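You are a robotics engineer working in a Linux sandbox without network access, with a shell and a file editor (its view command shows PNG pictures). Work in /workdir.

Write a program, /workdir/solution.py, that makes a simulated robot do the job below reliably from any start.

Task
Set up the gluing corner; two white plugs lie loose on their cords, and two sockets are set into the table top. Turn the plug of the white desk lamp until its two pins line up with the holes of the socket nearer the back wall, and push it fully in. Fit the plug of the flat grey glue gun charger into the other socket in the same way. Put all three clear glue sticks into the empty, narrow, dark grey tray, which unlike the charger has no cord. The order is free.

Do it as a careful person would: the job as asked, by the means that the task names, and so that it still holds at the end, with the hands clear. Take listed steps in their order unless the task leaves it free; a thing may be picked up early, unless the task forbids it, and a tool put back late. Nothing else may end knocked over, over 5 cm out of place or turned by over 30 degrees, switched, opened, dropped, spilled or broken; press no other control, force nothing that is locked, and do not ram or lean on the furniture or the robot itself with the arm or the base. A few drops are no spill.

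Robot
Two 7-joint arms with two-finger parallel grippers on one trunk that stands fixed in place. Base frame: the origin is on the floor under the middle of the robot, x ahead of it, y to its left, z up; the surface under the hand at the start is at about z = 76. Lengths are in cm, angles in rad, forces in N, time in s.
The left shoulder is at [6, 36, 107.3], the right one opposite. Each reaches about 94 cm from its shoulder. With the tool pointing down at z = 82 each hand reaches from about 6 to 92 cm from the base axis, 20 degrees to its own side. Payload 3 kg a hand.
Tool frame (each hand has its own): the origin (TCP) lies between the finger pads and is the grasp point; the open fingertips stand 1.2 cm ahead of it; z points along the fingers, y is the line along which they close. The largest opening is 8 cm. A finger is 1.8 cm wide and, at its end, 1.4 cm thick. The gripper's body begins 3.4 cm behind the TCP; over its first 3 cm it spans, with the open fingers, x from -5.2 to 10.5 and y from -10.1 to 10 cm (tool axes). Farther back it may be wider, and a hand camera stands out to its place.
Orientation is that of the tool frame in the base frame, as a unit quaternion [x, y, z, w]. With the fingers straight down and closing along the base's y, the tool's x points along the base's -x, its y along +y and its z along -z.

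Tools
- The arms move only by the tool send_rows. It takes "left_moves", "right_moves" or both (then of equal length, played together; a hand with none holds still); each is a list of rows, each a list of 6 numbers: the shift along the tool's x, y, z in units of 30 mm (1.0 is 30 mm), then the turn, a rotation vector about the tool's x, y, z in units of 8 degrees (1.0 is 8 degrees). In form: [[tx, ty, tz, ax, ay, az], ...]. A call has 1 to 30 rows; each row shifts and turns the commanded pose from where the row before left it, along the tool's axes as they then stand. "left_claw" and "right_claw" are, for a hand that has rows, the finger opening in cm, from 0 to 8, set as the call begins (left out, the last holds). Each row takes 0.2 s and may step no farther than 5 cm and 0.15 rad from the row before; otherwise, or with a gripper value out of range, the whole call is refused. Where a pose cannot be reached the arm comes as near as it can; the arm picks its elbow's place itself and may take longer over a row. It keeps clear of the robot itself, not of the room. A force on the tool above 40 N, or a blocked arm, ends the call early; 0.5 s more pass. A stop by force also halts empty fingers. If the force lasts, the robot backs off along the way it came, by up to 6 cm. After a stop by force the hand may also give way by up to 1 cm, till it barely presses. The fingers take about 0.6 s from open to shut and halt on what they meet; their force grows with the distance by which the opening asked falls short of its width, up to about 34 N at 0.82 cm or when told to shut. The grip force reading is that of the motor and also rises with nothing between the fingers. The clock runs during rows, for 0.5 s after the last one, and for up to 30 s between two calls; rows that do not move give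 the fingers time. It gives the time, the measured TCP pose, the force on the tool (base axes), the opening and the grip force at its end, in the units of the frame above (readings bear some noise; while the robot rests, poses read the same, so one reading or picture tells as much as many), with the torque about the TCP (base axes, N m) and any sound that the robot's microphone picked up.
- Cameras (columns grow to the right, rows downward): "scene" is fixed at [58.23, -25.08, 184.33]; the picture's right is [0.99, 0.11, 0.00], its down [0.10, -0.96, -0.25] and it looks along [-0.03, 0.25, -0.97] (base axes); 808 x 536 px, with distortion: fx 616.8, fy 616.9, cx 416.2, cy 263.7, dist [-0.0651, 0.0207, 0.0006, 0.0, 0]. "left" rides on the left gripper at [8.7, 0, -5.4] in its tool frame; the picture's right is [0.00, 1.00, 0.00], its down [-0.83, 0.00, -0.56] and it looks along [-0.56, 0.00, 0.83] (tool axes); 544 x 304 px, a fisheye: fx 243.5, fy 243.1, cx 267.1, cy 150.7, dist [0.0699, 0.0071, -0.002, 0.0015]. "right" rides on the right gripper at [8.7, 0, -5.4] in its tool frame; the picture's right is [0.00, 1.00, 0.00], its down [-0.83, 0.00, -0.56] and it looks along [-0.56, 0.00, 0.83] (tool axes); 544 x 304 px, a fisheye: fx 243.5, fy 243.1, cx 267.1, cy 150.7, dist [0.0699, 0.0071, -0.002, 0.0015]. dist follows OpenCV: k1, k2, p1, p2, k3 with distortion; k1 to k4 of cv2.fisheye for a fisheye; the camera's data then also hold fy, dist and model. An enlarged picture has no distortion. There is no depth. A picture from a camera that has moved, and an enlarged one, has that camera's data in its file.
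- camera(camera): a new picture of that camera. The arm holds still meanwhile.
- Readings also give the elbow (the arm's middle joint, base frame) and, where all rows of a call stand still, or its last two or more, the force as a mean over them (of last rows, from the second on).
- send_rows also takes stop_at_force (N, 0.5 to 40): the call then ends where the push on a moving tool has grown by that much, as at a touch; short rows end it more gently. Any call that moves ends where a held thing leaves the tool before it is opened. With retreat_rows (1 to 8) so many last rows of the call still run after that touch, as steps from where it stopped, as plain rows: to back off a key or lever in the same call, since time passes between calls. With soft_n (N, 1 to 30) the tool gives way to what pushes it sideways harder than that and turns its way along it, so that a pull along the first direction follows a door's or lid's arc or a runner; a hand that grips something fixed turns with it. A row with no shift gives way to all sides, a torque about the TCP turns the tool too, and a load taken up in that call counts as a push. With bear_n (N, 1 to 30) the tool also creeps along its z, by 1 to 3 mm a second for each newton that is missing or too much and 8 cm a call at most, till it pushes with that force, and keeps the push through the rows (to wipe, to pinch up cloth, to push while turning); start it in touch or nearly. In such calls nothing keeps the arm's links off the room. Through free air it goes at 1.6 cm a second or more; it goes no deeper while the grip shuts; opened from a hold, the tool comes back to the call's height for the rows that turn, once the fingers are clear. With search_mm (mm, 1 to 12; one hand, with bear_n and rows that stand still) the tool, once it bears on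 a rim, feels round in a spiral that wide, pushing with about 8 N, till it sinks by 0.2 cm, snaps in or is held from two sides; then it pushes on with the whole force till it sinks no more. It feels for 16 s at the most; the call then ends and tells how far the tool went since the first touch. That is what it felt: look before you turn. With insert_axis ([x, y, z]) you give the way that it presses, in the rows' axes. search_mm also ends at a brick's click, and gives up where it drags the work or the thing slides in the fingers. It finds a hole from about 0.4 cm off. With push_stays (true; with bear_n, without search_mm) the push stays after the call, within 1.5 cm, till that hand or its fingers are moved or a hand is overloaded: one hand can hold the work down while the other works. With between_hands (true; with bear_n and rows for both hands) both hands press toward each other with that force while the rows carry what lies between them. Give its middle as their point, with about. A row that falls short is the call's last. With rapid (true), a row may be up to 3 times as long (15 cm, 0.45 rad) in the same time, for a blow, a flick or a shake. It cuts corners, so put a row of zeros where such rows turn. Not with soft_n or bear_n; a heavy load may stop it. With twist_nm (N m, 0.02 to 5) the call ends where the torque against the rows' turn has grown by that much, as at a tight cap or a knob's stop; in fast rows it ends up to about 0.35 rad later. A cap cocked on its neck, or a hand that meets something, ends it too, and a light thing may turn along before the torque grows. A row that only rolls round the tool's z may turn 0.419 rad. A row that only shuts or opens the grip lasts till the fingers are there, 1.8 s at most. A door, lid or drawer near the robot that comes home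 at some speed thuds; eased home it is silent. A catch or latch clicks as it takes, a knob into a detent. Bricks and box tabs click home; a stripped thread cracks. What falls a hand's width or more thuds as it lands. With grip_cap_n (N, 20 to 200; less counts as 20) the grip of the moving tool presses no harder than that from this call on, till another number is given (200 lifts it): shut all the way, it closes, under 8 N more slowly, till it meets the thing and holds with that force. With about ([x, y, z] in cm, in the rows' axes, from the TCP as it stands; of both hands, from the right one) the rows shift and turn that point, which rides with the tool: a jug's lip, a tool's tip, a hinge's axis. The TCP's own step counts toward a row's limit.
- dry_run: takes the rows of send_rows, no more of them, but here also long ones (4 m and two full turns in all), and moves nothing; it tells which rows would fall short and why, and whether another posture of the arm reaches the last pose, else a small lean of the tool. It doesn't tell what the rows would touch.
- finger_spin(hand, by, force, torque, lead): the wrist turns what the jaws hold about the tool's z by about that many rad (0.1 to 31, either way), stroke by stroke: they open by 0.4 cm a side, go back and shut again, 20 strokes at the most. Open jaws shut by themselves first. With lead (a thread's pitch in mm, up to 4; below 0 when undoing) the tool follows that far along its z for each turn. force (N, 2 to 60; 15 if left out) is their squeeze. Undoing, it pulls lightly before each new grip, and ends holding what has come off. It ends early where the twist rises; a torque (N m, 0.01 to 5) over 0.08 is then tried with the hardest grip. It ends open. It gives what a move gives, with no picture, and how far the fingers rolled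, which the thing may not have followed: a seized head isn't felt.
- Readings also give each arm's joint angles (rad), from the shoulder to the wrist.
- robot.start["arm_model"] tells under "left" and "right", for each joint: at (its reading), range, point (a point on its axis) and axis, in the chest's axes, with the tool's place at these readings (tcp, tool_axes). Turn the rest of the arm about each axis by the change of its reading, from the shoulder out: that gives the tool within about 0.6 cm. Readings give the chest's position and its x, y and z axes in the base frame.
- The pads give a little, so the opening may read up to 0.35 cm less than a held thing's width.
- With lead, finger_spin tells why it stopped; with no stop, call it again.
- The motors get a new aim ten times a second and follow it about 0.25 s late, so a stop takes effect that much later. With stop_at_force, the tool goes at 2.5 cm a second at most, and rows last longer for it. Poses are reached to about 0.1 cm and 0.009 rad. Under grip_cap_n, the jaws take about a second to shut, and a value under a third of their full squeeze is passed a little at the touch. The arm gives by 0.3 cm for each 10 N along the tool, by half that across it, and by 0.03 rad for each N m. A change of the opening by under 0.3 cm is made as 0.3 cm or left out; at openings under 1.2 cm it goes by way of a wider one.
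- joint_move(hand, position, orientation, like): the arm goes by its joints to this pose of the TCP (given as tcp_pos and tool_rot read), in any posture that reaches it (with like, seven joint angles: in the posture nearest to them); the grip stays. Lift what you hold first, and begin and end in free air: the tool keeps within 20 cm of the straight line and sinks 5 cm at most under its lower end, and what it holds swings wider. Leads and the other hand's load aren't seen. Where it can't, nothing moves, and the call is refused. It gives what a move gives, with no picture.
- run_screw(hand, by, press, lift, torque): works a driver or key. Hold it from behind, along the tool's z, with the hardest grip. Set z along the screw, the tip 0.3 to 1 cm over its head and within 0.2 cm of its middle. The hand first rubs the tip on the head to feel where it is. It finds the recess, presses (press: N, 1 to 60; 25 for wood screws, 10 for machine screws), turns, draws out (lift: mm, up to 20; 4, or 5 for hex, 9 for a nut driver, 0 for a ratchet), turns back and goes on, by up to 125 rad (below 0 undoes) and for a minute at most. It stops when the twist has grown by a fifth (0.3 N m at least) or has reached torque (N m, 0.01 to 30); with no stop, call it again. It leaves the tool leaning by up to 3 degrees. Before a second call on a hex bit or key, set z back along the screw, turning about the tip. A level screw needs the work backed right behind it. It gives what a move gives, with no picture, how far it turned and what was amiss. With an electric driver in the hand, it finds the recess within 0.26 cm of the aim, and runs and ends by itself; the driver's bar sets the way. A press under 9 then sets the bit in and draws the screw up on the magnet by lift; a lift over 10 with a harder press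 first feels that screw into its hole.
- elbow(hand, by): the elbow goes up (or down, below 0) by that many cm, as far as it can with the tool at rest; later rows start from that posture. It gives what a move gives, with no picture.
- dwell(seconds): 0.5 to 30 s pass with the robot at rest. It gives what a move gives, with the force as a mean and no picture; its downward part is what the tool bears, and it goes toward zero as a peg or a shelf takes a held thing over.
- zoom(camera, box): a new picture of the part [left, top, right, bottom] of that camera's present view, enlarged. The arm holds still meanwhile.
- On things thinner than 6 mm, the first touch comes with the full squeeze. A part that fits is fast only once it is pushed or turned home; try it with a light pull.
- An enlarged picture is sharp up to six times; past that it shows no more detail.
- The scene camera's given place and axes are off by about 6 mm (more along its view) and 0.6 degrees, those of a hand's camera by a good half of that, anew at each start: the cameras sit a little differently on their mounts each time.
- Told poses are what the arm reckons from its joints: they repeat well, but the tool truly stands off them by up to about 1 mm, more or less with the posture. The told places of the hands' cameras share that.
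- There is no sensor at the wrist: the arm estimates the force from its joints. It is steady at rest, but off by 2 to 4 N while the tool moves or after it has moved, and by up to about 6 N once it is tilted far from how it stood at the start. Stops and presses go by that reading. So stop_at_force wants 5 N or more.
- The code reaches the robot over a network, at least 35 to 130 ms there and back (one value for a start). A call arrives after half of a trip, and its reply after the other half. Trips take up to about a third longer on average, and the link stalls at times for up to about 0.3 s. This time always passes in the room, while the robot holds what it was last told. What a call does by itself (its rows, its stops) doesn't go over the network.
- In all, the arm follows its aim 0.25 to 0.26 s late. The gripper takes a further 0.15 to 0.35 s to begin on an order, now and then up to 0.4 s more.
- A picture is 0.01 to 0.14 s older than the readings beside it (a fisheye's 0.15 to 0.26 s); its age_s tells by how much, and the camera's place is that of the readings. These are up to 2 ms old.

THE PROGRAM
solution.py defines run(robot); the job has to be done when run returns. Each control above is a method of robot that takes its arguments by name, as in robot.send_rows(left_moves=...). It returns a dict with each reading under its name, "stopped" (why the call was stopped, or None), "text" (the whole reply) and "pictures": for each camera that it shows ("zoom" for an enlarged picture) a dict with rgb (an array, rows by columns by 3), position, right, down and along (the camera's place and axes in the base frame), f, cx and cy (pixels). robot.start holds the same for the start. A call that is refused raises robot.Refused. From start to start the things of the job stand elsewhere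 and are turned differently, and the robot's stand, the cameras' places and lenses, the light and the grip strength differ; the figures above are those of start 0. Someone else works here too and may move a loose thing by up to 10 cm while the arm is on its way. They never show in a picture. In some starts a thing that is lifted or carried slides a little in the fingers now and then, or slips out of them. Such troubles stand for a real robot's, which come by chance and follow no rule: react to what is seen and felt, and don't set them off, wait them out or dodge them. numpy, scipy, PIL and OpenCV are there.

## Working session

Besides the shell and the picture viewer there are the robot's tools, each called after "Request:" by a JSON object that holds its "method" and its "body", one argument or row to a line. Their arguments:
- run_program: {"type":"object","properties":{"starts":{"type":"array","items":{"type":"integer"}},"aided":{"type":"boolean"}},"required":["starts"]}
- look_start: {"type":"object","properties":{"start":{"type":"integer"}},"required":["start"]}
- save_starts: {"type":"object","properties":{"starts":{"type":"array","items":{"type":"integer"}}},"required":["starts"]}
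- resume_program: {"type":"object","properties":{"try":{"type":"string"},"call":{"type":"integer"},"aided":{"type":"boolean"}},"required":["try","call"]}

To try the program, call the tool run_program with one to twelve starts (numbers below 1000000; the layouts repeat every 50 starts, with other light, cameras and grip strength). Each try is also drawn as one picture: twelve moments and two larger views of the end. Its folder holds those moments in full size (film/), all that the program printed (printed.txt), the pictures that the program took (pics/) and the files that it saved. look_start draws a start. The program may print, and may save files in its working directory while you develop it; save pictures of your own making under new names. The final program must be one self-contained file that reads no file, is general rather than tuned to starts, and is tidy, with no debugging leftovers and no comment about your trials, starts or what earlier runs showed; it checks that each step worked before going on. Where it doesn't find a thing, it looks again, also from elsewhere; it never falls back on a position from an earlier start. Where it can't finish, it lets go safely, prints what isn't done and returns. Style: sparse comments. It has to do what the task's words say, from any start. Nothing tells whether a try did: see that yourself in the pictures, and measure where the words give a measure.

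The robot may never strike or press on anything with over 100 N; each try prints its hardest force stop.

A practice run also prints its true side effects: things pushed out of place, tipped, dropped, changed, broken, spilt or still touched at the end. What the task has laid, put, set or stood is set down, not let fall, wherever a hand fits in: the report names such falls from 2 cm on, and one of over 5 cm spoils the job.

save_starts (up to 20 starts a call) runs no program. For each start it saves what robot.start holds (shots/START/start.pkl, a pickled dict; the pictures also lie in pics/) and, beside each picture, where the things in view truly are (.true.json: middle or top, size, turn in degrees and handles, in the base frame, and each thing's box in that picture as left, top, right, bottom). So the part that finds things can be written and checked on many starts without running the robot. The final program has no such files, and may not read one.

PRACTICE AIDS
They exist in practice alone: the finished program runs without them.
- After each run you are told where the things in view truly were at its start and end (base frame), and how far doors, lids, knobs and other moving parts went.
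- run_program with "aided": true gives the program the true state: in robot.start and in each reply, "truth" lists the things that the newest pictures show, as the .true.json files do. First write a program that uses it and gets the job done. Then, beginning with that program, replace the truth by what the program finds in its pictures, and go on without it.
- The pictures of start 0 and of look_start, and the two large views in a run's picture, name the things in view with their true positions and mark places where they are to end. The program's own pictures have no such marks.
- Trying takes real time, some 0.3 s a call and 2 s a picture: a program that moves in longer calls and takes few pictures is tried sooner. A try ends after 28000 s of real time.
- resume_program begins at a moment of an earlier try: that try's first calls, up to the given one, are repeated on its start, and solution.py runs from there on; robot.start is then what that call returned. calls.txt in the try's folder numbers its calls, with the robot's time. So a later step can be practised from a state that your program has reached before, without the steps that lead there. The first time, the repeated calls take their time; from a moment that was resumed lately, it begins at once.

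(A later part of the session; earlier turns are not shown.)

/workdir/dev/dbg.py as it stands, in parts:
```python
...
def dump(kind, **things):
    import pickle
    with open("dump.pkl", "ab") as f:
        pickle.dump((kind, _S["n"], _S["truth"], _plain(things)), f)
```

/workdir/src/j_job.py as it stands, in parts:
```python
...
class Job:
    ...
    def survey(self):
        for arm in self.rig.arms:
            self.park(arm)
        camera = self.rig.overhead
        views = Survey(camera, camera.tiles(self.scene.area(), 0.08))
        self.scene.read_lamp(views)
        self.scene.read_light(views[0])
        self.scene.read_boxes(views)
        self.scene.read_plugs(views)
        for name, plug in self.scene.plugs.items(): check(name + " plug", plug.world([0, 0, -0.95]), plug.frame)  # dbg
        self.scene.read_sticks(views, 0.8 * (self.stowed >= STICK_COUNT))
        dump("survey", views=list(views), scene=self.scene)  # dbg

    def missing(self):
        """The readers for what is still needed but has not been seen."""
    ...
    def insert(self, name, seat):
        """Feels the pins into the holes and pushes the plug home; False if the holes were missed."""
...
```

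```bash
cd /workdir && cat src/i_scene.py src/f_cord.py
```

```text
# ---------------------------------------------------------------- the scene

PLUGS = ("lamp", "charger")
CABINET_Z = TABLE_Z + 12


class Survey(list):
    """Pictures from one camera, to which a closer one is added where they show a place badly."""

    def __init__(self, camera, views):
        super().__init__(views)
        self.camera = camera

    def showing(self, point, radius, detail=0.1):
        def margin(view):
            px = view.project(point)
            return min(np.minimum(px, view.size - px).min() * view.pixel(point), radius)
        view = max(self, key=lambda view: margin(view) - 20 * view.pixel(point))
        if margin(view) < min(radius, margin(self[0]) - 1) or view.pixel(point) > detail:
            if margin(self[0]) > 0 and self.camera:
                view = self.camera.zoom(point, radius)
                self.append(view)
        return view


def flat_gap(pose, half, points):
    """Level distance of points from a thing's footprint."""
    return box_distance(((points - pose.centre) @ yawed(bearing(pose.frame[:, 0])))[..., :2], half[:2])


Ending = collections.namedtuple("Ending", "seat cost start turn via")


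def best_of(things, least):
    return max((thing for thing in things if thing.score > least), key=lambda thing: thing.score, default=None)


class Scene:
    """What is known of the table: its frame lies at the far socket, x toward the wall."""

    def __init__(self, table):
        self.place(table)
        self.tray = None
        self.devices, self.plugs, self.cords, self.sticks = {}, {}, {}, []
        self.homes, self.mirages = {}, []
        self.unlit, self.told_apart = None, False

    def place(self, table):
        self.table = table
        self.sockets = {"lamp": table, "charger": Pose(table.world([-SOCKET_SPACING, 0, 0]), table.frame)}

    def seated(self, name):
        return name in self.homes and self.plugs.get(name) is self.homes[name]

    def moved(self, name, plug):
        """Notes where a hand left a plug; the light charger follows its cord and has to be found anew."""
        self.plugs[name] = self.homes.get(name, plug)
        if name == "charger":
            self.devices.pop(name, None)

    def area(self):
        """Points spread over the part of the table where the work lies."""
        u, v = np.meshgrid(np.arange(-76, 9, 2.0), np.arange(-12, 63, 2.0))
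        return self.table.world(np.stack([u, v, 0 * u], -1)[(u < -24) | (v < 35)])

    def on_table(self, points, margin):
        u, v, _ = np.moveaxis(self.table.local(points), -1, 0)
        return (u > -72 - margin) & (u < 7.5 + margin) & (v > -8 - margin) & ((u < -22) | (v < 35))

    def outlet(self, name):
        return self.devices[name].world(OUTLET[name]) if name in self.devices else None

    def charger_gap(self, points):
        return flat_gap(self.devices["charger"], CHARGER_HALF, points).min() if "charger" in self.devices else np.inf

    def blocks(self, *without):
        table = self.table
        blocks = [Block(table, (8.5, -100, -5), (30, 100, 100)),
                  Block(table, (-37, -100, -50), (10, -14.5, 12)),
                  Block(table, (-9, -50, 0), (9, -19, 40)),
                  Block(table, (-16, 37, -1), (8, 75, 13)),
                  Block(table, (-59.4, 59, -1), (-53.7, 72, 12.2)),
                  Block(table, (-58.4, 55.6, 6.5), (-54.7, 60, 12.2), 1.5)]
        blocks += [Block(socket, (-4.2, -4.2, -1), (4.2, 4.2, 0)) for socket in self.sockets.values()]
        if "lamp" in self.devices:
            lamp = self.devices["lamp"]
            blocks += [Block(lamp, (-8, -8, 0), (8, 8, 3.0), 8), Block(lamp, (-1.6, -1.6, 0), (1.6, 1.6, 42), 1.6),
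                       Block(lamp, (-3, -32, 33), (12, 3, 45))]
        if "charger" in self.devices and "charger" not in without:
            blocks.append(Block(self.devices["charger"], -CHARGER_HALF, CHARGER_HALF + [0, 0, 0.3]))
        if self.tray and "tray" not in without:
            blocks.append(Block(self.tray, -TRAY_HALF, TRAY_HALF))
        return blocks + [Block(plug, (-1.8, -2.8, -3), PLUG_HALF, 0.5) for name, plug in self.plugs.items()
                         if name + " plug" not in without]

    def floor(self, points):
        """The height of what a plug would stand on at these places."""
        plates = np.min([flat_gap(socket, PLATE_HALF, points) for socket in self.sockets.values()], 0)
        return np.where(plates < 0, PLATE_Z, TABLE_Z)

    def doubt(self, thing):
        """How often a closer look has shown nothing at this thing's place."""
        return sum(norm((thing.centre - place)[:2]) < 2.5 for place in self.mirages)

    def vacant(self, blocks, point, radius):
        point = np.r_[point[:2], TABLE_Z + 0.5]
        return self.on_table(point, -radius) and min(block.distance(point) for block in blocks) > radius

    def read_boxes(self, views):
        """Finds the tray and the charger; one that is hidden now keeps its last place."""
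        top = table_view(views, self.table, TABLE_Z + 1, 0.2)
        trays, chargers = [], []
        for box in box_candidates(top, self.on_table(top.grid(), 2))[:3]:
            view = views.showing(box.centre, 8)
            trays.append(fit_tray(view, box, (1, 1)))
            chargers.append(fit_charger(view, box))
            trays[-1].score += box.score + 0.5 * box.dark - 1.5 * max(chargers[-1].score - 0.4, 0)
            chargers[-1].score += box.score
        note("boxes", [t.score for t in trays], [c.score for c in chargers])  # dbg
        self.tray = best_of(trays, 1.3) or self.tray
        charger = best_of([box for box in chargers if not self.tray or norm(box.centre - self.tray.centre) > 6], 0.95)
        if charger:
            self.devices["charger"] = charger

    def read_lamp(self, views):
        lamps = []
        for floor, across in ((TABLE_Z, (-14, 45)), (CABINET_Z, (-45, -10))):
            lamps += lamp_candidates(table_view(views, self.table, floor + 2, 0.2, (-50, 9), across))
        note("lamps", [(self.table.local(l.centre).round(1).tolist(), round(np.degrees(bearing(self.table.frame.T @ l.frame[:, 0]))), l.score) for l in lamps])  # dbg
        lamp, known = best_of(lamps, 0.62), self.devices.get("lamp")
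        if lamp and not (known and norm(lamp.centre - known.centre) < 0.5):
            self.devices["lamp"] = lamp

    def glow(self, view):
        """How much brighter the table has become under the lamp's head; not a number if that is out of sight."""
        u, v = np.meshgrid(np.arange(-70, 8, 2.0), np.arange(-8, 90, 2.0))
        points = self.table.world(np.stack([u, v, 0 * u], -1))
        points = points[view.shows(points)]
        share = (1 + (norm(points - self.devices["lamp"].world([5, -25, 0])) / 35) ** 2) ** -2
        change = sample(view.log_grey(2) - self.unlit.log_grey(2), view.project(points))
        near, far = share >= np.percentile(share, 88), share <= np.median(share)
        expected, seen = (np.median(values[near]) - np.median(values[far]) for values in (share, change))
        return seen / expected if expected > 0.08 else np.nan

    def read_light(self, view):
        """The lamp shines once its plug is in a socket, which shows whether the first plug was rightly named."""
        self.unlit = self.unlit or view
        if len(self.homes) != 1 or self.told_apart or "lamp" not in self.devices:
            return
        glow, self.told_apart = self.glow(view), True
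        note("glow", glow)  # dbg
        loose = "lamp" not in self.plugs or norm((self.plugs["lamp"].centre - self.table.centre)[:2]) > 2
        if glow < 0.08 if "lamp" in self.homes else glow > 0.25 and loose:
            note("SETBACK swapped")  # dbg
            self.plugs = {name: self.plugs[other] for name, other in zip(PLUGS, PLUGS[::-1]) if other in self.plugs}
            self.homes.clear()

    def plugs_in(self, views):
        """What looks like a plug in these pictures; a seated one is given its seat's pose."""
        top = table_view(views, self.table, TABLE_Z + 3.3, 0.12, (-62, 9), (-14, 38))
        for name, socket in self.sockets.items():
            if name in self.homes and views[0].shows(socket.centre, 20):
                if fit_plugged(views.showing(socket.centre, 5), socket).score < 0.22:
                    del self.homes[name]
        found = list(self.homes.values())
        found += [plug for plug in self.plugs.values() if plug not in found and not views[0].shows(plug.centre)]
        for guess in plug_candidates(top, self.on_table(top.grid(), 3), 7):
            if all(norm((guess.centre - other.centre)[:2]) > 2.5 for other in found):
                plug = fit_plug(views.showing(guess.centre, 4), guess.centre, 0.8, self)
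                if plug.score > 0.25 and all(norm(plug.centre - other.centre) > 2.5 for other in found):
                    found.append(Pose(plug.centre, plug.frame, plug.score + 0.5 * guess.score - 0.15 * self.doubt(plug)))
        found = sorted(found, key=lambda plug: -plug.score)[:4]
        return [plug for plug in found if plug.score > found[0].score - 0.45]

    def tracer(self, views, plugs):
        """A function that follows cords through these pictures."""
        top = table_view(views, self.table, CORD_Z, 0.08, (-66, 9), (-14, 40))
        grid = top.grid()
        covered = ~(self.on_table(grid, -0.5) & top.seen)
        if "charger" in self.devices:
            covered |= flat_gap(self.devices["charger"], CHARGER_HALF, grid) < 0.4
        for plug in plugs:
            covered |= flat_gap(plug, PLUG_HALF, views[0].at_height(grid, plug.centre[2])) < 0.6
        return functools.partial(trace_cord, top, cord_maps(top), covered)

    def caught_strand(self, name, plug, views):
        """The part of a cord that comes out from under its own plug."""
        rim, ways = rectangle(PLUG_HALF + 0.5, 0.3)
        front = rim[:, 1] > -PLUG_HALF[1]
        steps = self.tracer(views, [plug])(plug.world(rim[front]), ways[front] @ plug.frame.T, 15)
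        return cord_to(steps, self.outlet(name), 8, 15)[1]

    def read_plugs(self, views):
        """Finds the plugs and tells them apart by following their cords."""
        found = self.plugs_in(views)
        trace = self.tracer(views, found)
        options = {name: [(-21.0, None, None)] for name in PLUGS}
        for plug in found:
            steps = trace(plug.world(SLEEVE_END), -plug.frame[:, 1], 25)
            for name in PLUGS:
                outlet = self.outlet(name)
                score, path = (-10.0, np.zeros((0, 3))) if outlet is None else cord_to(
                    steps, views[0].at_height(outlet, CORD_Z), CORD_LENGTH[name] - 1.5, CORD_LENGTH[name])
                score = max(score, -15) + 25 * (min(plug.score, 0.95) - 0.85) - 5 * max(self.drag(name, plug) - 5, 0)
                if plug is self.homes.get(name):
                    score = 100.0
                elif name in self.plugs:
                    strayed = norm((plug.centre - self.plugs[name].centre)[:2])
                    score += (20 if self.told_apart else 5) * max(1 - strayed / 10, 0)
                options[name].append((score, plug, path))
        note("plugs", [(self.table.local(p.centre)[:2].round().tolist(), round(p.score, 2), round(a[0], 1), round(b[0], 1), len(a[2]) / 2, len(b[2]) / 2) for p, a, b in zip(found, options["lamp"][1:], options["charger"][1:])])  # dbg
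        pair = max((pair for pair in itertools.product(*options.values())
                    if pair[0][1] is None or pair[0][1] is not pair[1][1]), key=lambda pair: pair[0][0] + pair[1][0])
        self.plugs = {name: plug for name, (_, plug, _) in zip(PLUGS, pair) if plug}
        self.cords = {name: path for name, (_, plug, path) in zip(PLUGS, pair) if plug}

    def cord(self, name):
        """The model of a plug's cord; where its device is unknown, the cord is taken to run straight."""
        plug = self.plugs[name]
        device = self.devices.get(name) or Pose(plug.world([0, -CORD_LENGTH[name] - 8, 0]), plug.frame @ yawed(np.pi / 2))
        return Cord(name, plug, self.cords[name], device)

    def upset(self, name, cord, trail):
        """The cost of where a cord drags or pushes its device on these ways."""
        joints = cord.joints(trail)
        device = joints[:, :, -1]
        moved = norm(device - device[0]).max(0)
        if name not in self.devices or name == "lamp":
            return (name in self.devices) * 3 * np.maximum(moved - 0.5, 0)
        discs = device[:, :, None] + (joints[:, :, -2] - device)[:, :, None] * np.array([[-0.45], [0], [0.45]])
        sink = lambda gaps, room: np.maximum(room - gaps.min(-1), 0)
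        cost = 0.12 * moved
        for block in self.blocks(name, name + " plug"):
            depth = sink(block.distance(discs), CHARGER_HALF[1])
            cost += depth.max(0) - depth[0]
        inset = self.table.local(device)[..., 1] + 8
        cost += 1.2 * np.maximum(min(inset[0, 0], 11) - inset.min(0), 0) + 20 * (inset.min(0) < 4)
        wanted = [(self.sockets[name].centre, 2.5)]
        if not self.seated("lamp") and "lamp" in self.plugs:
            wanted += [(self.sockets["lamp"].centre, 2.5), (self.plugs["lamp"].centre, 1.0)]
            wanted += [(point, 0.15) for point in self.cords["lamp"][::6]]
        return cost + sum(weight * sink(norm((discs[-1] - place)[..., :2]), 8) for place, weight in wanted)

    def endings(self, name, shoulder):
        """The ways to seat a plug, straight or by a detour, rated by where its cord and its device come to lie."""
        plug, socket, cord = self.plugs[name], self.sockets[name], self.cord(name)
        seats = [Pose(socket.world(SEATED), socket.frame @ yawed(quarter), 1.0) for quarter in (np.pi / 2, -np.pi / 2)]
        ways = [way for seat in seats for way in goals_at(plug, seat)]
        blocks = self.blocks(name + " plug", "charger")
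        vias = [socket.world(far * heading(k * np.pi / 6)) for far in (7, 13, 19, 25) for k in range(12)]
        vias = np.array([(plug.centre + socket.centre) / 2]
                        + [via for via in vias if self.vacant(blocks, via, 3.5) and norm((via - shoulder)[:2]) < 80])
        turns = np.repeat([way.turn / 2 for way in ways], len(vias))
        legs = [np.c_[np.tile(shift[:, :2], (len(ways), 1)), turns] for shift in (vias - plug.centre, socket.centre - vias)]
        trail = cord.carry(*legs)
        line = cord.joints(trail[-1])[:, 2:-1]
        costs = self.upset(name, cord, trail) + 2 * cord.strain(trail[-1])
        costs += 0.2 * turns ** 2 + 6 * np.maximum(2 * np.abs(turns) - 3.5, 0)
        for other, place in self.sockets.items():
            weight = 14 if other == name else 3 * (not self.seated(other))
            costs += weight * np.clip(1 - flat_gap(place, PLUG_HALF[1::-1], line).min(1) / 2, 0, 1) ** 2
        detours = norm(legs[0][:, :2]) + norm(legs[1][:, :2]) - norm((socket.centre - plug.centre)[:2])
        costs = (costs + 0.1 * detours + 2 * (detours > 0.01)).reshape(len(ways), -1)
        globals()["DEBUG"] = cord, trail.reshape(len(trail), len(ways), len(vias), -1), costs  # dbg
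        note("endings", costs.min(), [(round(np.degrees(w.turn)), row[0], row.min(), self.table.local(vias[row.argmin()])[:2]) for w, row in zip(ways, costs)])  # dbg
        return [Ending(Pose(way.centre, way.frame, 1.0), row[k] - costs.min(), plug, way.turn, vias[k] if k else NOWHERE)
                for way, row in zip(ways, costs) for k in {0, row.argmin()}]

    def drag(self, name, plug):
        """How far the cord would have to drag its device for the plug to stand at this pose."""
        outlet = self.outlet(name)
        return 0.0 if outlet is None else max(norm(plug.world([0, -5.3, 0]) - outlet) + 2.5 - CORD_LENGTH[name], 0)

    def bare(self, points):
        """Where nothing known lies on the table."""
        free = self.on_table(points, 1.0)
        things = [(self.tray, TRAY_HALF), (self.devices.get("charger"), CHARGER_HALF)]
        things += [(plug, PLUG_HALF + 1) for plug in self.plugs.values()]
        things += [(socket, PLATE_HALF) for socket in self.sockets.values()]
        for thing, half in things:
            if thing:
                free &= flat_gap(thing, half, points) > 0.7
        if "lamp" in self.devices:
            free &= norm((points - self.devices["lamp"].centre)[..., :2]) > 9.5
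        cords = np.concatenate([np.zeros((1, 3)), *self.cords.values()])
        return free & (cKDTree(cords[:, :2]).query(points[..., :2], distance_upper_bound=2)[0] > 1.2)

    def sticks_in(self, top, views, count, known=()):
        """Likely sticks lying in a top view, the surest first."""
        sticks = []
        for guess in (*known, *stick_candidates(top, self.bare(top.grid()), np.radians(np.arange(0, 180, 2.5)), count)):
            stick = fit_stick(views.showing(guess.centre, 7), guess)
            line = stick.world(np.outer(np.arange(-4, 5), [1, 0, 0]))
            stick.score *= min(guess.score / 0.55, 1) * min(self.bare(line).mean() + 0.35, 1) * 0.7 ** self.doubt(stick)
            if any(box and flat_gap(box, TRAY_HALF, line).max() < 2.4 for box in (self.tray, self.devices.get("charger"))):
                stick.score *= 0.5
            sticks.append(stick)
        note("sticks", [(self.table.local(s.centre)[:2].round(1).tolist(), round(float(s.score), 2)) for s in sticks])  # dbg
        return sorted((stick for stick in sticks if stick.score > 0.45), key=lambda stick: -stick.score)

    def read_sticks(self, views, least):
        top = table_view(views, self.table, TABLE_Z + STICK_RADIUS, 0.1, (-76, -24), (-12, 64))
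        self.sticks = [stick for stick in self.sticks_in(top, views, 8) if stick.score > least]


# ---------------------------------------------------------------- cords

CORD_LENGTH = {"lamp": 21.5, "charger": 19.5}
CORD_STEP, CORD_Z = 0.5, TABLE_Z + 1
CORD_TURNS = 32
OUTLET = {"lamp": np.array([0.5, 8.0, 0.6]), "charger": np.array([5.9, 0, -0.4])}


def cord_maps(top):
    """For each direction, how much each place looks like a light cord running that way."""
    reach = int(0.9 / top.step)
    y, x = np.mgrid[-reach:reach + 1, -reach:reach + 1] * top.step
    maps = []
    for angle in np.arange(CORD_TURNS // 2) * 2 * np.pi / CORD_TURNS:
        along, across = x * np.cos(angle) + y * np.sin(angle), y * np.cos(angle) - x * np.sin(angle)
        bands = [np.exp(-0.5 * ((across - at) / width) ** 2 - 0.5 * (along / 0.25) ** 2)
                 for at, width in ((0, 0.12), (-0.42, 0.08), (0.42, 0.08))]
        middle, left, right = (cv2.filter2D(top.grey, -1, band / band.sum()) for band in bands)
        maps.append(np.minimum(middle - left, middle - right))
    maps = np.array(maps)
    best = maps.max(0)
    return np.tanh(np.maximum(maps, 0) / 0.08) * (np.maximum(maps, 0) / (np.maximum(best, 0) + 0.005)) ** 2


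def trace_cord(top, maps, covered, starts, ways, length):
    """The likeliest paths of a cord from one of these points on, step by step; covered places count as neutral."""
    px, turn = top.pixels(np.atleast_2d(starts)), bearing(np.atleast_2d(ways)) - top.angle
    gain, steps = np.zeros(len(px)), []
    bends = np.array([-0.9, -0.6, -0.4, -0.2, 0, 0.2, 0.4, 0.6, 0.9, np.pi])
    cost = np.minimum(1.2 * bends ** 2 + 0.2 * np.abs(bends), 3.0)
    size = np.array(top.grey.shape[::-1])
    for _ in range(int(length / CORD_STEP)):
        parent = np.repeat(np.arange(len(px)), len(bends))
        turn = (turn[:, None] + bends).ravel()
        px = px[parent] + heading(turn)[:, :2] * CORD_STEP / top.step
        column, row = np.clip(np.rint(px).astype(int), 0, size - 1).T
        k = np.rint(turn / (2 * np.pi) * CORD_TURNS).astype(int) % CORD_TURNS
        look = maps[k % len(maps), row, column]
        look = np.where(covered[row, column], np.maximum(look, 0.35), look)
        gain = (gain[:, None] - cost).ravel() + 2 * (np.minimum(look, 0.6) - 0.6)
        order = np.argsort(-gain)
        cell = (np.rint(px[order] * top.step / 0.25) @ [1, 1000] * CORD_TURNS + k[order]).astype(int)
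        keep = order[np.sort(np.unique(cell, return_index=True)[1])[:6000]]
        px, turn, gain = px[keep], turn[keep], gain[keep]
        steps.append((top.world(px), turn + top.angle, gain, parent[keep]))
    return steps


def cord_to(steps, end, least, most):
    """The traced path of about this length that best ends at a point, if that is known, with its score."""
    options = []
    for n, (points, _, gain, _) in enumerate(steps):
        length = (n + 1) * CORD_STEP
        value = gain - max(least - length, 0) - 3 * max(length - most, 0)
        if end is not None:
            value -= 4 * np.maximum(norm((points - end)[:, :2]) - 0.8, 0)
        options.append((value.max(), n, value.argmax()))
    score, n, k = max(options)
    path = []
    for points, _, _, parent in steps[n::-1]:
        path.append(points[k])
        k = parent[k]
    return score, np.array(path[::-1])


class Cord:
    """A plug, its cord and its device as a level chain whose joints spring back to their present bends.

    A state is the plug's place and the bearings of the links."""

    LINKS, HELD, FRICTION = 11, 30.0, {"plug": 0.01, "lamp": 0.3, "charger": 0.03}

    def __init__(self, name, plug, path, device):
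        points = np.concatenate([[plug.world(SLEEVE_END)], path[:-1], [device.world(OUTLET[name])]])[:, :2]
        along = np.r_[0, np.cumsum(norm(np.diff(points, axis=0)))]
        points = np.stack([np.interp(np.linspace(0, along[-1], self.LINKS + 1), along, x) for x in points.T], 1)
        links = np.diff(np.concatenate([[plug.centre[:2]], points, [device.centre[:2]]]), axis=0)
        self.lengths, self.rest = norm(links), np.r_[plug.centre[:2], np.unwrap(bearing(links))][None]
        self.friction = self.FRICTION[name]
        ends = self.ends(self.rest)
        for growth in [max((CORD_LENGTH[name] - 1.5) / along[-1], 1) ** 0.125] * 8:
            self.lengths[1:-1] *= growth
            self.rest = self.settle(self.rest, ends, [self.HELD] * 2)

    def joints(self, states):
        first = np.insert(states[..., None, :2], 2, TABLE_Z + 0.5, -1)
        return np.cumsum(np.concatenate([first, self.lengths[:, None] * heading(states[..., 2:])], -2), -2)

    def ends(self, states):
        return np.concatenate([self.joints(states)[:, [0, -1], :2], states[:, [2, -1], None]], 2)

    def strain(self, states):
        return norm(np.diff((states - self.rest)[:, 2:])) ** 2

    def settle(self, states, ends, frictions):
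        """Lets the chain spring back as far as friction at its ends allows."""
        size, scale = states.shape[1], np.array([[1, 1, 1.5], [1, 1, 3.5]])
        bend = np.diff(np.eye(size)[2:], axis=0)
        spring, damping = bend.T @ bend, np.diag(0.3 * (np.arange(size) > 1))
        J = np.zeros((len(states), 2, 3, size))
        J[:, :, [0, 1], [0, 1]] = J[:, 0, 2, 2] = J[:, 1, 2, -1] = 1
        for _ in range(6):
            error = (ends - self.ends(states)) * scale
            weight = np.sqrt(np.minimum(frictions / (norm(error) + 0.05), 10))[..., None]
            J[:, 1, :2, 2:] = inv(self.lengths[:, None] * heading(states[:, 2:] + np.pi / 2)[..., :2])
            A = (J * (scale * weight)[..., None]).reshape(-1, 6, size)
            pull = turned(inv(A), (error * weight).reshape(-1, 6)) - (states - self.rest) @ spring
            states = states + np.linalg.solve(inv(A) @ A + spring + damping, pull[..., None])[..., 0]
        return states

    def carry(self, *legs):
        """The states that the chain goes through while the plug is shifted and turned, leg by leg."""
        trail = [np.repeat(self.rest, len(legs[0]), 0)]
        plug = self.ends(trail[0])[:, 0]
        for move in np.repeat(legs, 20, 0) / 20:
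            plug = plug + move
            ends = np.stack([plug, self.ends(trail[-1])[:, 1]], 1)
            trail.append(self.settle(trail[-1], ends, [self.HELD, self.friction]))
        return np.array(trail)

    def release(self, states):
        for _ in range(10):
            states = self.settle(states, self.ends(states), [self.FRICTION["plug"], self.friction])
        return states
```

```bash
cd /workdir && cat src/h_plan.py; cat dev/e8.py dev/exp.py
```

```text
# ---------------------------------------------------------------- planning

BLOCKED = 50.0
HOVER = 7.0
TRANSIT_Z = TABLE_Z + 17
NOWHERE = np.full(3, np.nan)


class Block:
    """An upright box, its upright edges rounded, that the arms keep clear of."""

    def __init__(self, pose, low, high, rounding=0.0):
        self.pose = Pose(pose.world(np.add(low, high) / 2), pose.frame)
        self.half, self.rounding = np.subtract(high, low) / 2, rounding

    def distance(self, points):
        x, y, z = np.moveaxis(np.abs(self.pose.local(points)) - self.half, -1, 0)
        x, y = x + self.rounding, y + self.rounding
        flat = np.hypot(np.maximum(x, 0), np.maximum(y, 0)) + np.minimum(np.maximum(x, y), 0) - self.rounding
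        return np.hypot(np.maximum(flat, 0), np.maximum(z, 0)) + np.minimum(np.maximum(flat, z), 0)


def clearance(blocks, centres, radii):
    """The least gap between each set of spheres and the table or a block."""
    gaps = centres[..., 2] - TABLE_Z
    for block in blocks:
        gaps = np.minimum(gaps, block.distance(centres))
    return gaps - radii


def hand_cost(blocks, centres, frames, gap, load=None):
    """Grows as the hand comes near something, and is huge where it would touch."""
    balls, radii, body = hand_spheres(gap)
    if load is not None:
        balls = np.concatenate([np.broadcast_to(balls, (len(load), *balls.shape)), load[..., :3]], 1)
        radii = np.concatenate([radii, load[0, :, 3]])
    gaps = clearance(blocks, balls @ inv(frames) + centres[:, None], radii)
    return crowding(gaps[:, :body].min(1), 1.5) + crowding(gaps[:, body:].min(1), 0.4)


def crowding(gap, wanted):
    return 2 * np.maximum(1 - gap / wanted, 0) ** 2 + (gap < 0) * (BLOCKED - 20 * gap)


def play(chain, joints, paths, blocks, gap, load=None):
    """Runs paths through the arm model; returns their costs and the postures they end in."""
    effort, risk, miss = np.zeros((3, len(paths)))
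    for leg, (a, b) in enumerate(zip(paths.swapaxes(0, 1)[:-1], paths.swapaxes(0, 1)[1:])):
        for point in np.linspace(a, b, step_count(a, b, 4.0, 0.22) + 1)[1:]:
            frames, before = waypoint_frame(point), joints
            joints, error = chain.track(joints, point[:, :3], frames)
            effort += np.abs(joints - before) @ [1, 1, 1, 1, 0.6, 0.6, 0.4]
            miss = np.maximum(miss, error)
            if leg:
                cost = hand_cost(blocks, point[:, :3], frames, gap, load if leg < paths.shape[1] - 2 else None)
                risk = np.maximum(risk, cost + crowding(clearance(blocks, *chain.links(joints)).min(1), 2.5))
    limit = np.minimum(joints - chain.low, chain.high - joints).min(1)
    return 0.1 * effort + risk + 6 * np.maximum(0.25 - limit, 0) + (miss > 0.4) * (BLOCKED + miss), joints


def both_ways(turn):
    turn = wrap(turn)
    return turn, turn - 2 * np.pi * np.where(turn < 0, -1, 1)


def wrist_change(chain, starts, ends):
    """Roughly how far the last joint turns between two waypoints."""
    swing = bearing(ends[..., :3] - chain.shoulder) - bearing(starts[..., :3] - chain.shoulder)
    return wrap(swing) - (ends[..., 5] - starts[..., 5])


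def routes(chain, joints, starts, goals, heights, blocks, gap, load=None, vias=NOWHERE):
    """The best way from each start to its goal: up, across and down. Returns costs, postures, paths.

    An empty hand may turn either way round; a loaded one turns as its goal says, and passes its via point."""
    options, extra = [], []
    turns = goals[:, 5] - starts[:, 5]
    turns = both_ways(turns) if load is None else [turns]
    for turn, (rank, height), inward in itertools.product(turns, enumerate(heights), (0, 1)):
        end = goals.copy()
        end[:, 5] = starts[:, 5] + turn
        up, over = starts.copy(), end.copy()
        up[:, 2] = np.maximum(starts[:, 2], height)
        over[:, 2] = np.maximum(end[:, 2], height)
        via = (up + over) / 2
        if inward:
            out = via[:, :2] - chain.shoulder[:2]
            via[:, :2] = chain.shoulder[:2] + unit(out) * np.clip(norm(out) - 6, 45, 62 if load is None else 90)[:, None]
            via[:, 5] = over[:, 5] if load is None else via[:, 5]
        via[:, :2] = np.where(np.isnan(vias), via[:, :3], vias)[:, :2]
        options.append(np.stack([starts, up, via, over, end], 1))
        extra.append(np.full(len(starts), 0.3 * rank + 0.3 * inward))
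    paths, costs = np.concatenate(options), np.concatenate(extra)
    owner = np.tile(np.arange(len(starts)), len(options))
    ends = joints[owner]
    likely = chain.overturn(ends[:, 6] + wrist_change(chain, paths[:, 0], paths[:, -1])) < 1.0
    costs[~likely] = np.inf
    if likely.any():
        played, ends[likely] = play(chain, ends[likely], paths[likely], blocks, gap,
                                    None if load is None else load[owner[likely]])
        costs[likely] += played
    best = costs.reshape(len(options), -1).argmin(0) * len(starts) + np.arange(len(starts))
    return costs[best], ends[best], paths[best]


class Goal(Pose):
    """A place for a thing and the turn that leads there.

    A plug's goal belongs to an ending and, if the plug is pivoted there, has the way the tool's x must face."""

    def __init__(self, pose, cost, turn, ending=None, facing=(0, 0, 0)):
        super().__init__(pose.centre, pose.frame)
        self.cost, self.turn, self.ending, self.facing = cost, turn, ending, np.array(facing, float)
        self.via = ending.via if ending else NOWHERE


def goals_at(thing, pose, cost=0.0):
    turns = both_ways(bearing(pose.frame[:, 0]) - bearing(thing.frame[:, 0]))
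    return [Goal(pose, cost + 0.1 * turn ** 2, turn) for turn in turns]


def gathered(things, *names):
    return [np.array([getattr(thing, name) for thing in things], float) for name in names]


class Handling:
    """How a kind of thing is held: grasps in its own frame, finger openings, covering spheres, carrying heights."""

    def __init__(self, grasps, opening, release, spheres, lifts):
        self.grasps, self.opening, self.release = grasps, opening, release
        self.spheres, self.lifts = np.array(spheres, float), lifts

    def load(self, centres, frames):
        """The covering spheres in the tool frames of these grasps."""
        balls = (self.spheres[:, :3] - centres[:, None]) @ frames
        return np.concatenate([balls, np.broadcast_to(self.spheres[:, 3:], (*balls.shape[:2], 1))], -1)


def tip_depth(pitch):
    """How far the fingertips reach below the TCP when the tool leans."""
    return 1.2 * np.cos(pitch) + 0.9 * abs(np.sin(pitch))


def pinches(axes, pitches, offsets, offset_cost, height):
    """Grasps along level axes of a thing, the TCP's height given by lean and offset; their score is a cost."""
    return [Pose(heading(axis) * offset + UP * height(pitch, offset), tool_frame(axis + flip, pitch),
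                 1.5 * pitch ** 2 + offset_cost * abs(offset) ** 3)
            for axis in np.radians(axes) for flip in (0, np.pi) for pitch in np.radians(pitches) for offset in offsets]


FAR_LEANS = (0, 20, 32, 42, 52)
PLUG_SPHERES = [(0, 0, 0, 2.3), (0, 0, -2.2, 0.9), (0, -2.8, 0.15, 0.5)]
END_PINCHES = [Pose(0.15 * UP - 1.8 * grasp.frame[:, 2], grasp.frame, 12.0)
               for grasp in pinches([0], np.r_[-85:-20:10, 25:90:10], [0], 0.0, lambda *_: 0.0)]
PLUG = Handling(pinches([90], (-30, -20, -10, 0, 10, 18, 25, 32, 39, 45, 51), (-1.5, -1.1, -0.6, 0, 0.6, 1.1, 1.5),
                        1.5, lambda pitch, offset: 0.7 - 0.25 * abs(offset)) + END_PINCHES,
                5.8, 4.8, PLUG_SPHERES, (82.5, 85.5))
PLUG_CORNERS = Handling(pinches([32, 45, 57, 90, 123, 135, 148], FAR_LEANS, (-1.0, 0, 1.0), 1.0, lambda *_: 0.4)
                        + [grasp for grasp in pinches([-15, 0, 15, 75, 90, 105], FAR_LEANS[2:], (-2.6, -2.1, 2.1, 2.6),
                                                      0.3, lambda *_: 0.5) if dot(grasp.centre, grasp.frame[:, 2]) < 0],
                        6.6, 6.6, PLUG_SPHERES, (80.5, 83.5))
PLUG_FALLEN = Handling([Pose(np.zeros(3), rot([0, side * roll, 0])).carrying(grasp) for side in (-1, 1)
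                        for roll, offsets in ((0.4, [0]), (0.6, [0]), (0.75, [0]), (0.9, [0]), (1.57, [-1.3, 1.3]))
                        for grasp in pinches([75, 90, 105], (-20, *FAR_LEANS), offsets, 1.0, lambda *_: 0.5)]
                       + [Pose(grasp.centre, grasp.frame) for grasp in END_PINCHES],
                       5.8, 5.2, PLUG_SPHERES[:1], (81.5, 84.5))
CORD = Handling(pinches([-30, 0, 30], FAR_LEANS, [0], 0.0, lambda *_: 0.0), 3.6, 3.0, [(0, 0, 0, 0.3)], (80.0,))
STICK = Handling(pinches([0], (-15, 0, 15, 30, 42), (-3.5, -2, 0, 2, 3.5), 0.06,
                         lambda pitch, offset: tip_depth(pitch) - 0.22),
                 2.6, 1.2, [(x, 0, 0, 0.4) for x in (-4.7, -2.3, 2.3, 4.7)], (81.3, 85.0, 92.0))
STICK_NARROW, STICK_ASKEW = (Handling(STICK.grasps, opening, STICK.release, STICK.spheres, STICK.lifts)
                             for opening in (1.5, 5.0))
LEANS, MOST_LEAN = np.radians(np.arange(-24, 49, 3.0)), np.radians(53)


def stretch_cost(spare):
    cost = 2 * np.maximum(1 - spare / 4, 0) ** 2 + 6 * np.maximum(1 - spare / 0.9, 0) ** 2
    return np.where(spare > -0.2, cost, np.inf)


def standing_cost(arm, blocks, centres, frames, gap):
    costs = stretch_cost(arm.chain.spare_reach(centres, frames))
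    costs[frames[:, 2, 2] > -np.cos(MOST_LEAN)] = np.inf
    near = costs < BLOCKED
    if near.any():
        costs[near] += hand_cost(blocks, centres[near], frames[near], gap)
    return costs


def lean_costs(arm, blocks, points, facing):
    """The tool's frames for all leans, facing one way, and the cost of each at each of some close points."""
    frames = tool_frame(np.full(len(LEANS), bearing(facing)), LEANS)
    room = hand_cost(blocks, np.tile(points.mean(0), (len(LEANS), 1)), frames, PLUG.release)
    return frames, 1.5 * LEANS ** 2 + room + stretch_cost(arm.chain.spare_reach(points[:, None], frames))


def placings(arm, blocks, handling, grasps, starts, goals):
    """For each grasp, held at its start, and each goal: the cost of being there and the tool's waypoint."""
    centres, frames, costs, turns, facings = gathered(goals, "centre", "frame", "cost", "turn", "facing")
    grasp_centres, grasp_frames = gathered(grasps, "centre", "frame")
    centres, frames = centres + turned(frames, grasp_centres[:, None]), frames @ grasp_frames[:, None]
    places = waypoint(centres, frames)
    places[..., 5] = starts[:, 5:] + turns + wrap(places[..., 5] - starts[:, 5:] - turns)
    wrist = arm.joints[6] + wrist_change(arm.chain, arm.point, starts)
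    middle = (arm.chain.low[6] + arm.chain.high[6]) / 2
    wrist = (middle + wrap(wrist - middle))[:, None] + wrist_change(arm.chain, starts[:, None], places)
    facing = dot(frames[..., 0], facings) >= 0.5 * norm(facings)
    costs = np.where(facing & (arm.chain.overturn(wrist) < 0.7), costs, np.inf)
    for k, goal in enumerate(goals):
        if goal.facing.any():
            costs[:, k] += lean_costs(arm, blocks, goal.ending.seat.world(grasp_centres), goal.facing)[1].min(1)
    open_ = costs < BLOCKED
    costs[open_] += standing_cost(arm, blocks, centres[open_] + 0.4 * UP, frames[open_], handling.release)
    return costs, places


def pairings(arm, blocks, handling, thing, goals, skew=0.0, container=()):
    """The grasps that can be taken, with their waypoints, and their costs and waypoints at each goal."""
    centres, frames, costs = gathered(handling.grasps, "centre", "frame", "score")
    centres, frames = thing.world(centres), yawed(skew) @ thing.frame @ frames
    costs += standing_cost(arm, [*blocks, *container], centres, frames, handling.opening)
    costs += 0.2 * max(-arm.side * thing.centre[1] - 0.2 * thing.centre[0], 0)
    open_ = np.flatnonzero(costs < BLOCKED)
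    if not len(open_):
        return [], np.zeros((0, 6)), np.zeros((0, len(goals))), None
    grasps, picks = [handling.grasps[k] for k in open_], waypoint(centres[open_], frames[open_])
    there, places = placings(arm, blocks, handling, grasps, picks, goals)
    return grasps, picks, costs[open_, None] + there, places


Plan = collections.namedtuple("Plan", "cost arm handling grasp skew goal")


def plan_move(arms, blocks, handling, thing, goals, skews=(0.0,), limit=BLOCKED, container=()):
    """The best plan for moving a thing, or None.

    Fingers that close at a skew turn the thing square. The container's blocks count only at the grasp."""
    best = Plan(limit, None, None, None, None, None)
    for skew, arm in itertools.product(skews, arms):
        grasps, picks, costs, places = pairings(arm, blocks, handling, thing, goals, skew, container)
        costs = costs + 20 * skew ** 2 + (skew != 0)
        order = np.argsort(costs, axis=None)
        for first in range(0, min(240, len(order)), 40):
            g, k = np.unravel_index(order[first:first + 40], costs.shape)
            hopeful = costs[g, k] + 0.5 < best.cost
            if not hopeful.any():
                break
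            g, k = g[hopeful], k[hopeful]
            used, which = np.unique(g, return_inverse=True)
            coming, joints, _ = plan_travel(arm, blocks, picks[used], handling.opening)
            total = costs[g, k] + coming[which]
            open_ = total < best.cost
            if not open_.any():
                continue
            g, k = g[open_], k[open_]
            load = handling.load(*gathered([grasps[i] for i in g], "centre", "frame"))
            total = total[open_] + routes(arm.chain, joints[which[open_]], picks[g], places[g, k], handling.lifts,
                                          blocks, handling.release, load, gathered(goals, "via")[0][k])[0]
            i = total.argmin()
            if total[i] < best.cost:
                best = Plan(total[i], arm, handling, grasps[g[i]], skew, goals[k[i]])
    return best if best.arm else None


def plan_carry(arm, blocks, handling, grasp, goals):
    """The best goal for a thing that is held, and the path of the tool there."""
    (costs,), (ends,) = placings(arm, blocks, handling, [grasp], arm.point[None], goals)
    k = np.argsort(costs)[:32]
    k = k[costs[k] < BLOCKED]
    if not len(k):
        return None, None
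    load = np.repeat(handling.load(grasp.centre[None], grasp.frame[None]), len(k), 0)
    ways, _, paths = routes(arm.chain, np.tile(arm.joints, (len(k), 1)), np.tile(arm.point, (len(k), 1)),
                            ends[k], handling.lifts, blocks, handling.release, load, gathered(goals, "via")[0][k])
    best = (costs[k] + ways).argmin()
    if costs[k[best]] + ways[best] > 20: dump("carry", joints=arm.joints, name=arm.name, tool=arm.pose, path=paths[best], load=load[0], blocks=[(b.pose, b.half, b.rounding) for b in blocks])  # dbg
    note("carry cost", costs[k[best]], ways[best], "turn", np.degrees(paths[best, -1, 5] - paths[best, 0, 5]))  # dbg
    return (goals[k[best]], paths[best]) if costs[k[best]] + ways[best] < BLOCKED else (None, None)


def plan_press(arm, blocks, top):
    """The tool's pose with its shut fingertips on a plug's top, and the place of their lowest edge in its frame."""
    azimuths, leans, insets = (part.ravel() for part in np.meshgrid(
        np.arange(24) * np.pi / 12, np.radians(np.arange(-18, 49, 6)), (0, 0.5, 1.0, 1.4)))
    frames, tips = tool_frame(azimuths, leans), np.stack([-0.8 * np.sign(leans), 0 * leans, 0 * leans + 1.2], -1)
    centres = top + insets[:, None] * unit((arm.chain.shoulder - top) * [1, 1, 0]) - turned(frames, tips)
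    costs = leans ** 2 + 4 * insets + standing_cost(arm, blocks, centres - 0.5 * UP, frames, 0.0)
    k = np.argsort(costs)[:60]
    costs = costs[k] + plan_travel(arm, blocks, waypoint(centres[k], frames[k]), 0.0)[0]
    best = k[costs.argmin()]
    return (Pose(centres[best], frames[best]), tips[best]) if costs.min() < BLOCKED else (None, None)


def plan_travel(arm, blocks, targets, gap):
    """Costs, end postures and paths of the empty hand going to each of these waypoints."""
    near = norm((targets[:, :3] - arm.pose.centre)[:, :2]).min() < 6
    heights = (TABLE_Z + 9, TRANSIT_Z) if near else (TRANSIT_Z, TRANSIT_Z + 9)
    return routes(arm.chain, np.tile(arm.joints, (len(targets), 1)), np.tile(arm.point, (len(targets), 1)),
                  targets, heights, blocks, gap)



def run(robot):
    J = setup(robot); arm = J.rig.arms[0]; s = J.scene.sockets["charger"]; Scene.read_sticks=lambda *a,**k:None
    t = show(J, "before", "charger plug")
    seat = Pose(s.world(SEATED), yawed(np.radians(t["yaw"])), 1.0)
    J.free_cord("charger", seat)
    print(J.press(arm, "charger", seat, False)); arm.camera.picture()
# exp.py SCRIPT [RUN SURVEY_INDEX]: experiment build; embeds the arm model, cameras and a recorded scene
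import sys,glob,pickle,base64; sys.path.insert(0,'/workdir/dev')
from data import *
st=truth(0)['start']
keep={'arm_model':st['arm_model'],'chest position':st['chest position']}
scene=None
if len(sys.argv)>2:
    run=glob.glob('/workdir/runs/*'+sys.argv[2])[-1]; R=[]
    with open(run+'/dump.pkl','rb') as f:
        try:
            while True: R.append(pickle.load(f))
        except EOFError: pass
    scene=[r for r in R if r[0]=='survey'][int(sys.argv[3])][3][1]; keep['view']=scene['views'][1][0][1]; scene=scene['scene']
s=src()+open('/workdir/dev/dbg.py').read()+'''
import pickle,base64
_KEEP,_SCENE=pickle.loads(base64.b64decode(%r))
def _make(x):
    t,v=x
    if t=='pose': return Pose(*v)
    if t=='view': return None
    if t=='scene':
        o=Scene(_make(v['table'])); vars(o).update({k:_make(w) for k,w in v.items()}); return o
    if t=='dict': return {k:_make(w) for k,w in v.items()}
    if t=='list': return [_make(w) for w in v]
    return v
def tr(J,name,cam="right"):
    J.rig.call("camera",camera=cam)
    t=[t for t in _S["truth"] if t["name"].endswith(name) and "centre" in t]
    return t[0] if t else None
def show(J,tag,name="lamp plug",cam="right"):
    t=tr(J,name,cam); a=J.rig.arms[0]
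    note(tag,"gap %%.2f"%%a.gap,"F",a.force,"tcp",a.pose.centre,"yaw %%.0f"%%np.degrees(a.point[5]),t and (t["centre"],t["yaw"],t["tilt"],norm(np.array(t["centre"][:2])-[6,-36]))); return t
class _R:
    def __init__(s,robot):
        s.robot=robot; s.start={**robot.start,**robot.dwell(seconds=0.5),**_KEEP}
        s.start['pictures']={c:robot.camera(camera=c)['pictures'][c] for c in('scene','left','right')}
    def __getattr__(s,k): return getattr(s.robot,k)
def setup(robot):
    J=Job(_R(robot))
    if _SCENE:
        J.scene=_make(_SCENE)
        for n,h in J.scene.homes.items(): J.scene.plugs[n]=h
        J.scene.told_apart=bool(J.scene.homes); c=J.rig.overhead; v=_KEEP['view']; c.shift=c.wide.axes@(v['position']-c.wide.position); c.turn=-rotvec(v['axes']@c.wide.axes.T)
    else: J.find_table()
    J.stowed=3
    return J
def cont(robot):
    J=setup(robot); J.find_table=J.measure_sockets=Scene.read_sticks=lambda *a,**k:None; J.scene.sticks=[]; J.scene.mirages=[]
    J.work(); print(J.undone())
''' % base64.b64encode(pickle.dumps((keep,scene)))+open(sys.argv[1]).read()
compile(s,'solution.py','exec'); open('/workdir/solution.py','w').write(s)
```

```bash
cd /workdir && python3 - <<'E'
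import sys; sys.path.insert(0,'dev'); from ed import *
sub(J,'''        dump("survey", views=list(views), scene=self.scene)  # dbg
''','''        dump("survey", views=list(views), scene=self.scene)  # dbg
        return views
''')
E
python3 dev/exp.py dev/e8.py 031_start309 2; cat src/g_robot.py; ls runs | tail -50 | tr '\n' ' '
```

```text
# ---------------------------------------------------------------- the robot

class Setback(Exception):
    """A step did not work out; the scene has to be looked at again."""


def waypoint(centre, frame):
    """A tool pose as six numbers: place, lean and azimuth."""
    swing, azimuth = swing_twist(frame)
    return np.concatenate([centre, swing[..., :2], azimuth[..., None]], -1)


def waypoint_frame(point):
    return from_swing_twist(point[..., 3:] * [1, 1, 0], point[..., 5])


def near_turn(point, other):
    """The same waypoint, its azimuth counted within half a turn of another's."""
    return np.r_[point[:5], other[5] + wrap(point[5] - other[5])]


def step_count(a, b, shift, turn):
    return int(np.ceil(max(norm((b - a)[..., :3]).max() / shift, norm((b - a)[..., 3:]).max() / turn)))


class Rig:
    """Passes calls on to the robot and keeps its latest readings."""

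    def __init__(self, robot):
        self.robot, self.state = robot, dict(robot.start)
        self.arms = [Arm(self, "right"), Arm(self, "left")]
        self.overhead = Camera(self, "scene")

    def call(self, name, **arguments):
        try:
            reply = getattr(self.robot, name)(**arguments)
        except self.robot.Refused as refusal:
            raise Setback(f"{name} was refused: {refusal}")
        if "clock" in reply:
            self.state = {key: value for key, value in self.state.items() if "mean" not in key}
            self.state.update(reply)
        note_call(name, arguments, reply)  # dbg
        return reply


class Camera:
    """Takes pictures and corrects them for the way the camera really sits."""

    def __init__(self, rig, name):
        self.rig, self.name = rig, name
        self.shift, self.turn = np.zeros(3), np.zeros(3)
        self.wide = View(rig.state["pictures"][name])

    def present(self):
        return self.wide.corrected(self.shift, self.turn)

    def picture(self):
        self.wide = View(self.rig.call("camera", camera=self.name)["pictures"][self.name])
        return self.present()

    def enlarge(self, low, high):
        size = self.wide.size
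        extent = np.minimum(high - low, size)
        low = np.clip(low, 0, size - extent)
        box = [int(value) for value in (*low, *(low + extent))]
        reply = self.rig.call("zoom", camera=self.name, box=box)
        return View(reply["pictures"]["zoom"]).corrected(self.shift, self.turn)

    def zoom(self, point, radius):
        view = self.present()
        middle = view.project(point)
        if not view.shows(point, -20):
            raise Setback(f"the {self.name} camera does not see the place")
        half = max(radius / norm(point - view.position) * view.focal[0] * 1.1, 45)
        half = half * np.array([1.5 if self.name == "scene" else 1, 1])
        return self.enlarge(middle - half, middle + half)

    def tiles(self, points, detail):
        """A plain picture, and enlarged ones that cover these points with pixels of about that size."""
        view = self.picture()
        px = view.project(points[view.shows(points, 0)])
        if not len(px):
            return [view]
        side = min(1, detail / view.pixel(points.mean(0))) * view.size
        low, high = px.min(0) - 4, px.max(0) + 4
        counts = np.ceil((high - low) / side).astype(int)
        side = (high - low) / counts
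        corners = [low + side * at for at in np.ndindex(*counts)]
        return [view] + [self.enlarge(corner - 5, corner + side + 5) for corner in corners
                         if ((px > corner) & (px < corner + side)).all(1).any()]


class HandCamera(Camera):
    def __init__(self, arm):
        super().__init__(arm.rig, arm.name)
        self.arm, self.calibrated = arm, False
        self.place, self.axes = arm.pose.local(self.wide.position), self.wide.axes @ arm.pose.frame

    def present(self):
        tool = self.arm.pose
        self.wide.position, self.wide.axes = tool.world(self.place), self.axes @ tool.frame.T
        return super().present()

    def calibrate(self):
        """Finds the camera's mounting error from the edges of the finger pads."""
        if self.calibrated:
            return
        tool, gap = self.arm.pose, self.arm.gap
        view = self.zoom(tool.centre, gap / 2 + 1.8)
        edge_map = EdgeMap(view, tool.centre, gap / 2 + 2.3)
        ends = np.concatenate([(PAD_EDGES + [0, gap / 2, 0]) * [1, side, 1] for side in (-1, 1)])
        share = np.linspace(0.1, 0.9, 6)[:, None, None]
        points = tool.world(ends[:, 0] + share * (ends[:, 1] - ends[:, 0])).reshape(-1, 3)
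        tangents = np.tile(unit(ends[:, 1] - ends[:, 0]) @ tool.frame.T, (6, 1))

        def score(x, slack):
            shift, turn = x[:, None, :3] @ view.axes, rot(x[:, 3:] @ view.axes)
            seen_at = (points - view.position - shift) @ turn + view.position
            doubt = norm(x[:, :3] / 0.35) ** 2 + norm(x[:, 3:] / 0.005) ** 2
            return edge_map.support(seen_at, tangents, slack).mean(1) - 0.002 * doubt

        x = np.zeros((5, 6))
        for slack, spread in ((0.2, 0.3), (0.08, 0.1), (0, 0.04)):
            x, values = climb(lambda x: score(x, slack), x, [spread] * 3 + [0.003] * 3, 9, 100)
        note("calibrate", self.name, x[0, :3], np.degrees(x[0, 3:]), values[0])  # dbg
        if values[0] > 0.4:
            self.shift, self.turn, self.calibrated = x[0, :3], x[0, 3:], True


class Arm:
    def __init__(self, rig, name):
        self.rig, self.name = rig, name
        self.side = 1 if name == "left" else -1
        self.chain = Chain(rig.state["arm_model"][name], np.array(rig.state["chest position"]))
        self.camera = HandCamera(self)
        self.first = {"position": self.reading("tcp_pos").tolist(), "orientation": self.reading("tool_rot").tolist(),
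                      "like": self.joints.tolist()}

    def reading(self, key):
        return np.array(self.rig.state[f"{self.name}_{key}"], float)

    @property
    def pose(self):
        return Pose(self.reading("tcp_pos"), Rotation.from_quat(self.reading("tool_rot")).as_matrix())

    @property
    def point(self):
        return waypoint(self.pose.centre, self.pose.frame)

    @property
    def joints(self):
        return self.reading("joint angles")

    @property
    def gap(self):
        return float(self.reading("finger_gap"))

    @property
    def force(self):
        return self.reading("mean force" if f"{self.name}_mean force" in self.rig.state else "ft_force")

    def send(self, rows, claw=None, **options):
        options[f"{self.name}_moves"] = np.asarray(rows, float).tolist()
        if claw is not None:
            options[f"{self.name}_claw"] = float(claw)
        return self.rig.call("send_rows", **options)

    def grip(self, claw):
        self.send(np.zeros((1, 6)), claw)

    def follow(self, path, claw=None, pace=1.0, **options):
        """Moves through waypoints, the first of which is the present pose; True if it got to the end."""
        points = [path[0]]
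        for a, b in zip(path[:-1], path[1:]):
            if norm(b - a) > 1e-4:
                points += list(np.linspace(a, b, step_count(a, b, 4 * pace, 0.13 * pace) + 1)[1:])
        points = np.array(points + points[-1:] * (len(points) == 1))
        while len(points) > 1:
            frames = waypoint_frame(points[:31])
            rows = np.concatenate([turned(inv(frames[:-1]), np.diff(points[:31, :3], axis=0)) / 3,
                                   np.degrees(rotvec(inv(frames[:-1]) @ frames[1:])) / 8], 1)
            reply = self.send(rows, claw, **options)
            if reply["stopped"]:
                return False
            short = re.search(r"out of reach.*?row (\d+)", reply["text"])
            points = points[max(int(short[1]), 1) if short else len(rows):].copy()
            if short:
                points[0] = near_turn(self.point, points[0])
                if step_count(points[0], points[min(1, len(points) - 1)], 4.9, 0.145) > 1:
                    return False
        return True

    def go(self, centre, frame=None, claw=None, pace=1.0, **options):
        """A short, straight move."""
        goal = waypoint(np.asarray(centre, float), self.pose.frame if frame is None else frame)
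        return self.follow([self.point, near_turn(goal, self.point)], claw, pace, **options)

    def unwind(self):
        """Goes back to the arm's first posture, by its joints once the hand is near there."""
        path = np.tile(self.point, (4, 1))
        path[1:, 2], path[2:, :2], path[3, 2] = max(path[0, 2], TRANSIT_Z + 3), self.first["position"][:2], 104
        self.follow(path)
        self.rig.call("joint_move", hand=self.name, **self.first)

    def nudge(self, shift, **options):
        """Shifts the commanded pose, which under load is not the measured one, and rests there."""
        count = int(norm(shift) / 0.3) + 1
        row = np.r_[shift @ self.pose.frame / 3 / count, 0, 0, 0]
        return self.send([row] * count + [np.zeros(6)] * 2, **options)


021_start339 021_start340 021_start341 021_start342 021_start343 021_start344 021_start345 022_start443 023_start301 023_start302 023_start303 023_start304 023_start305 023_start306 023_start307 023_start309 023_start320 023_start327 023_start332 023_start348 024_start400 025_start408 025_start410 025_start412 025_start413 025_start414 025_start418 025_start419 025_start424 025_start429 025_start446 025_start447 025_start449 026_start408 027_start309 028_start411 028_start432 029_start432 030_start500 030_start501 031_start302 031_start309 031_start408 031_start418 031_start429 031_start449 032_start449 033_start449 034_start418 035_start309 
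```

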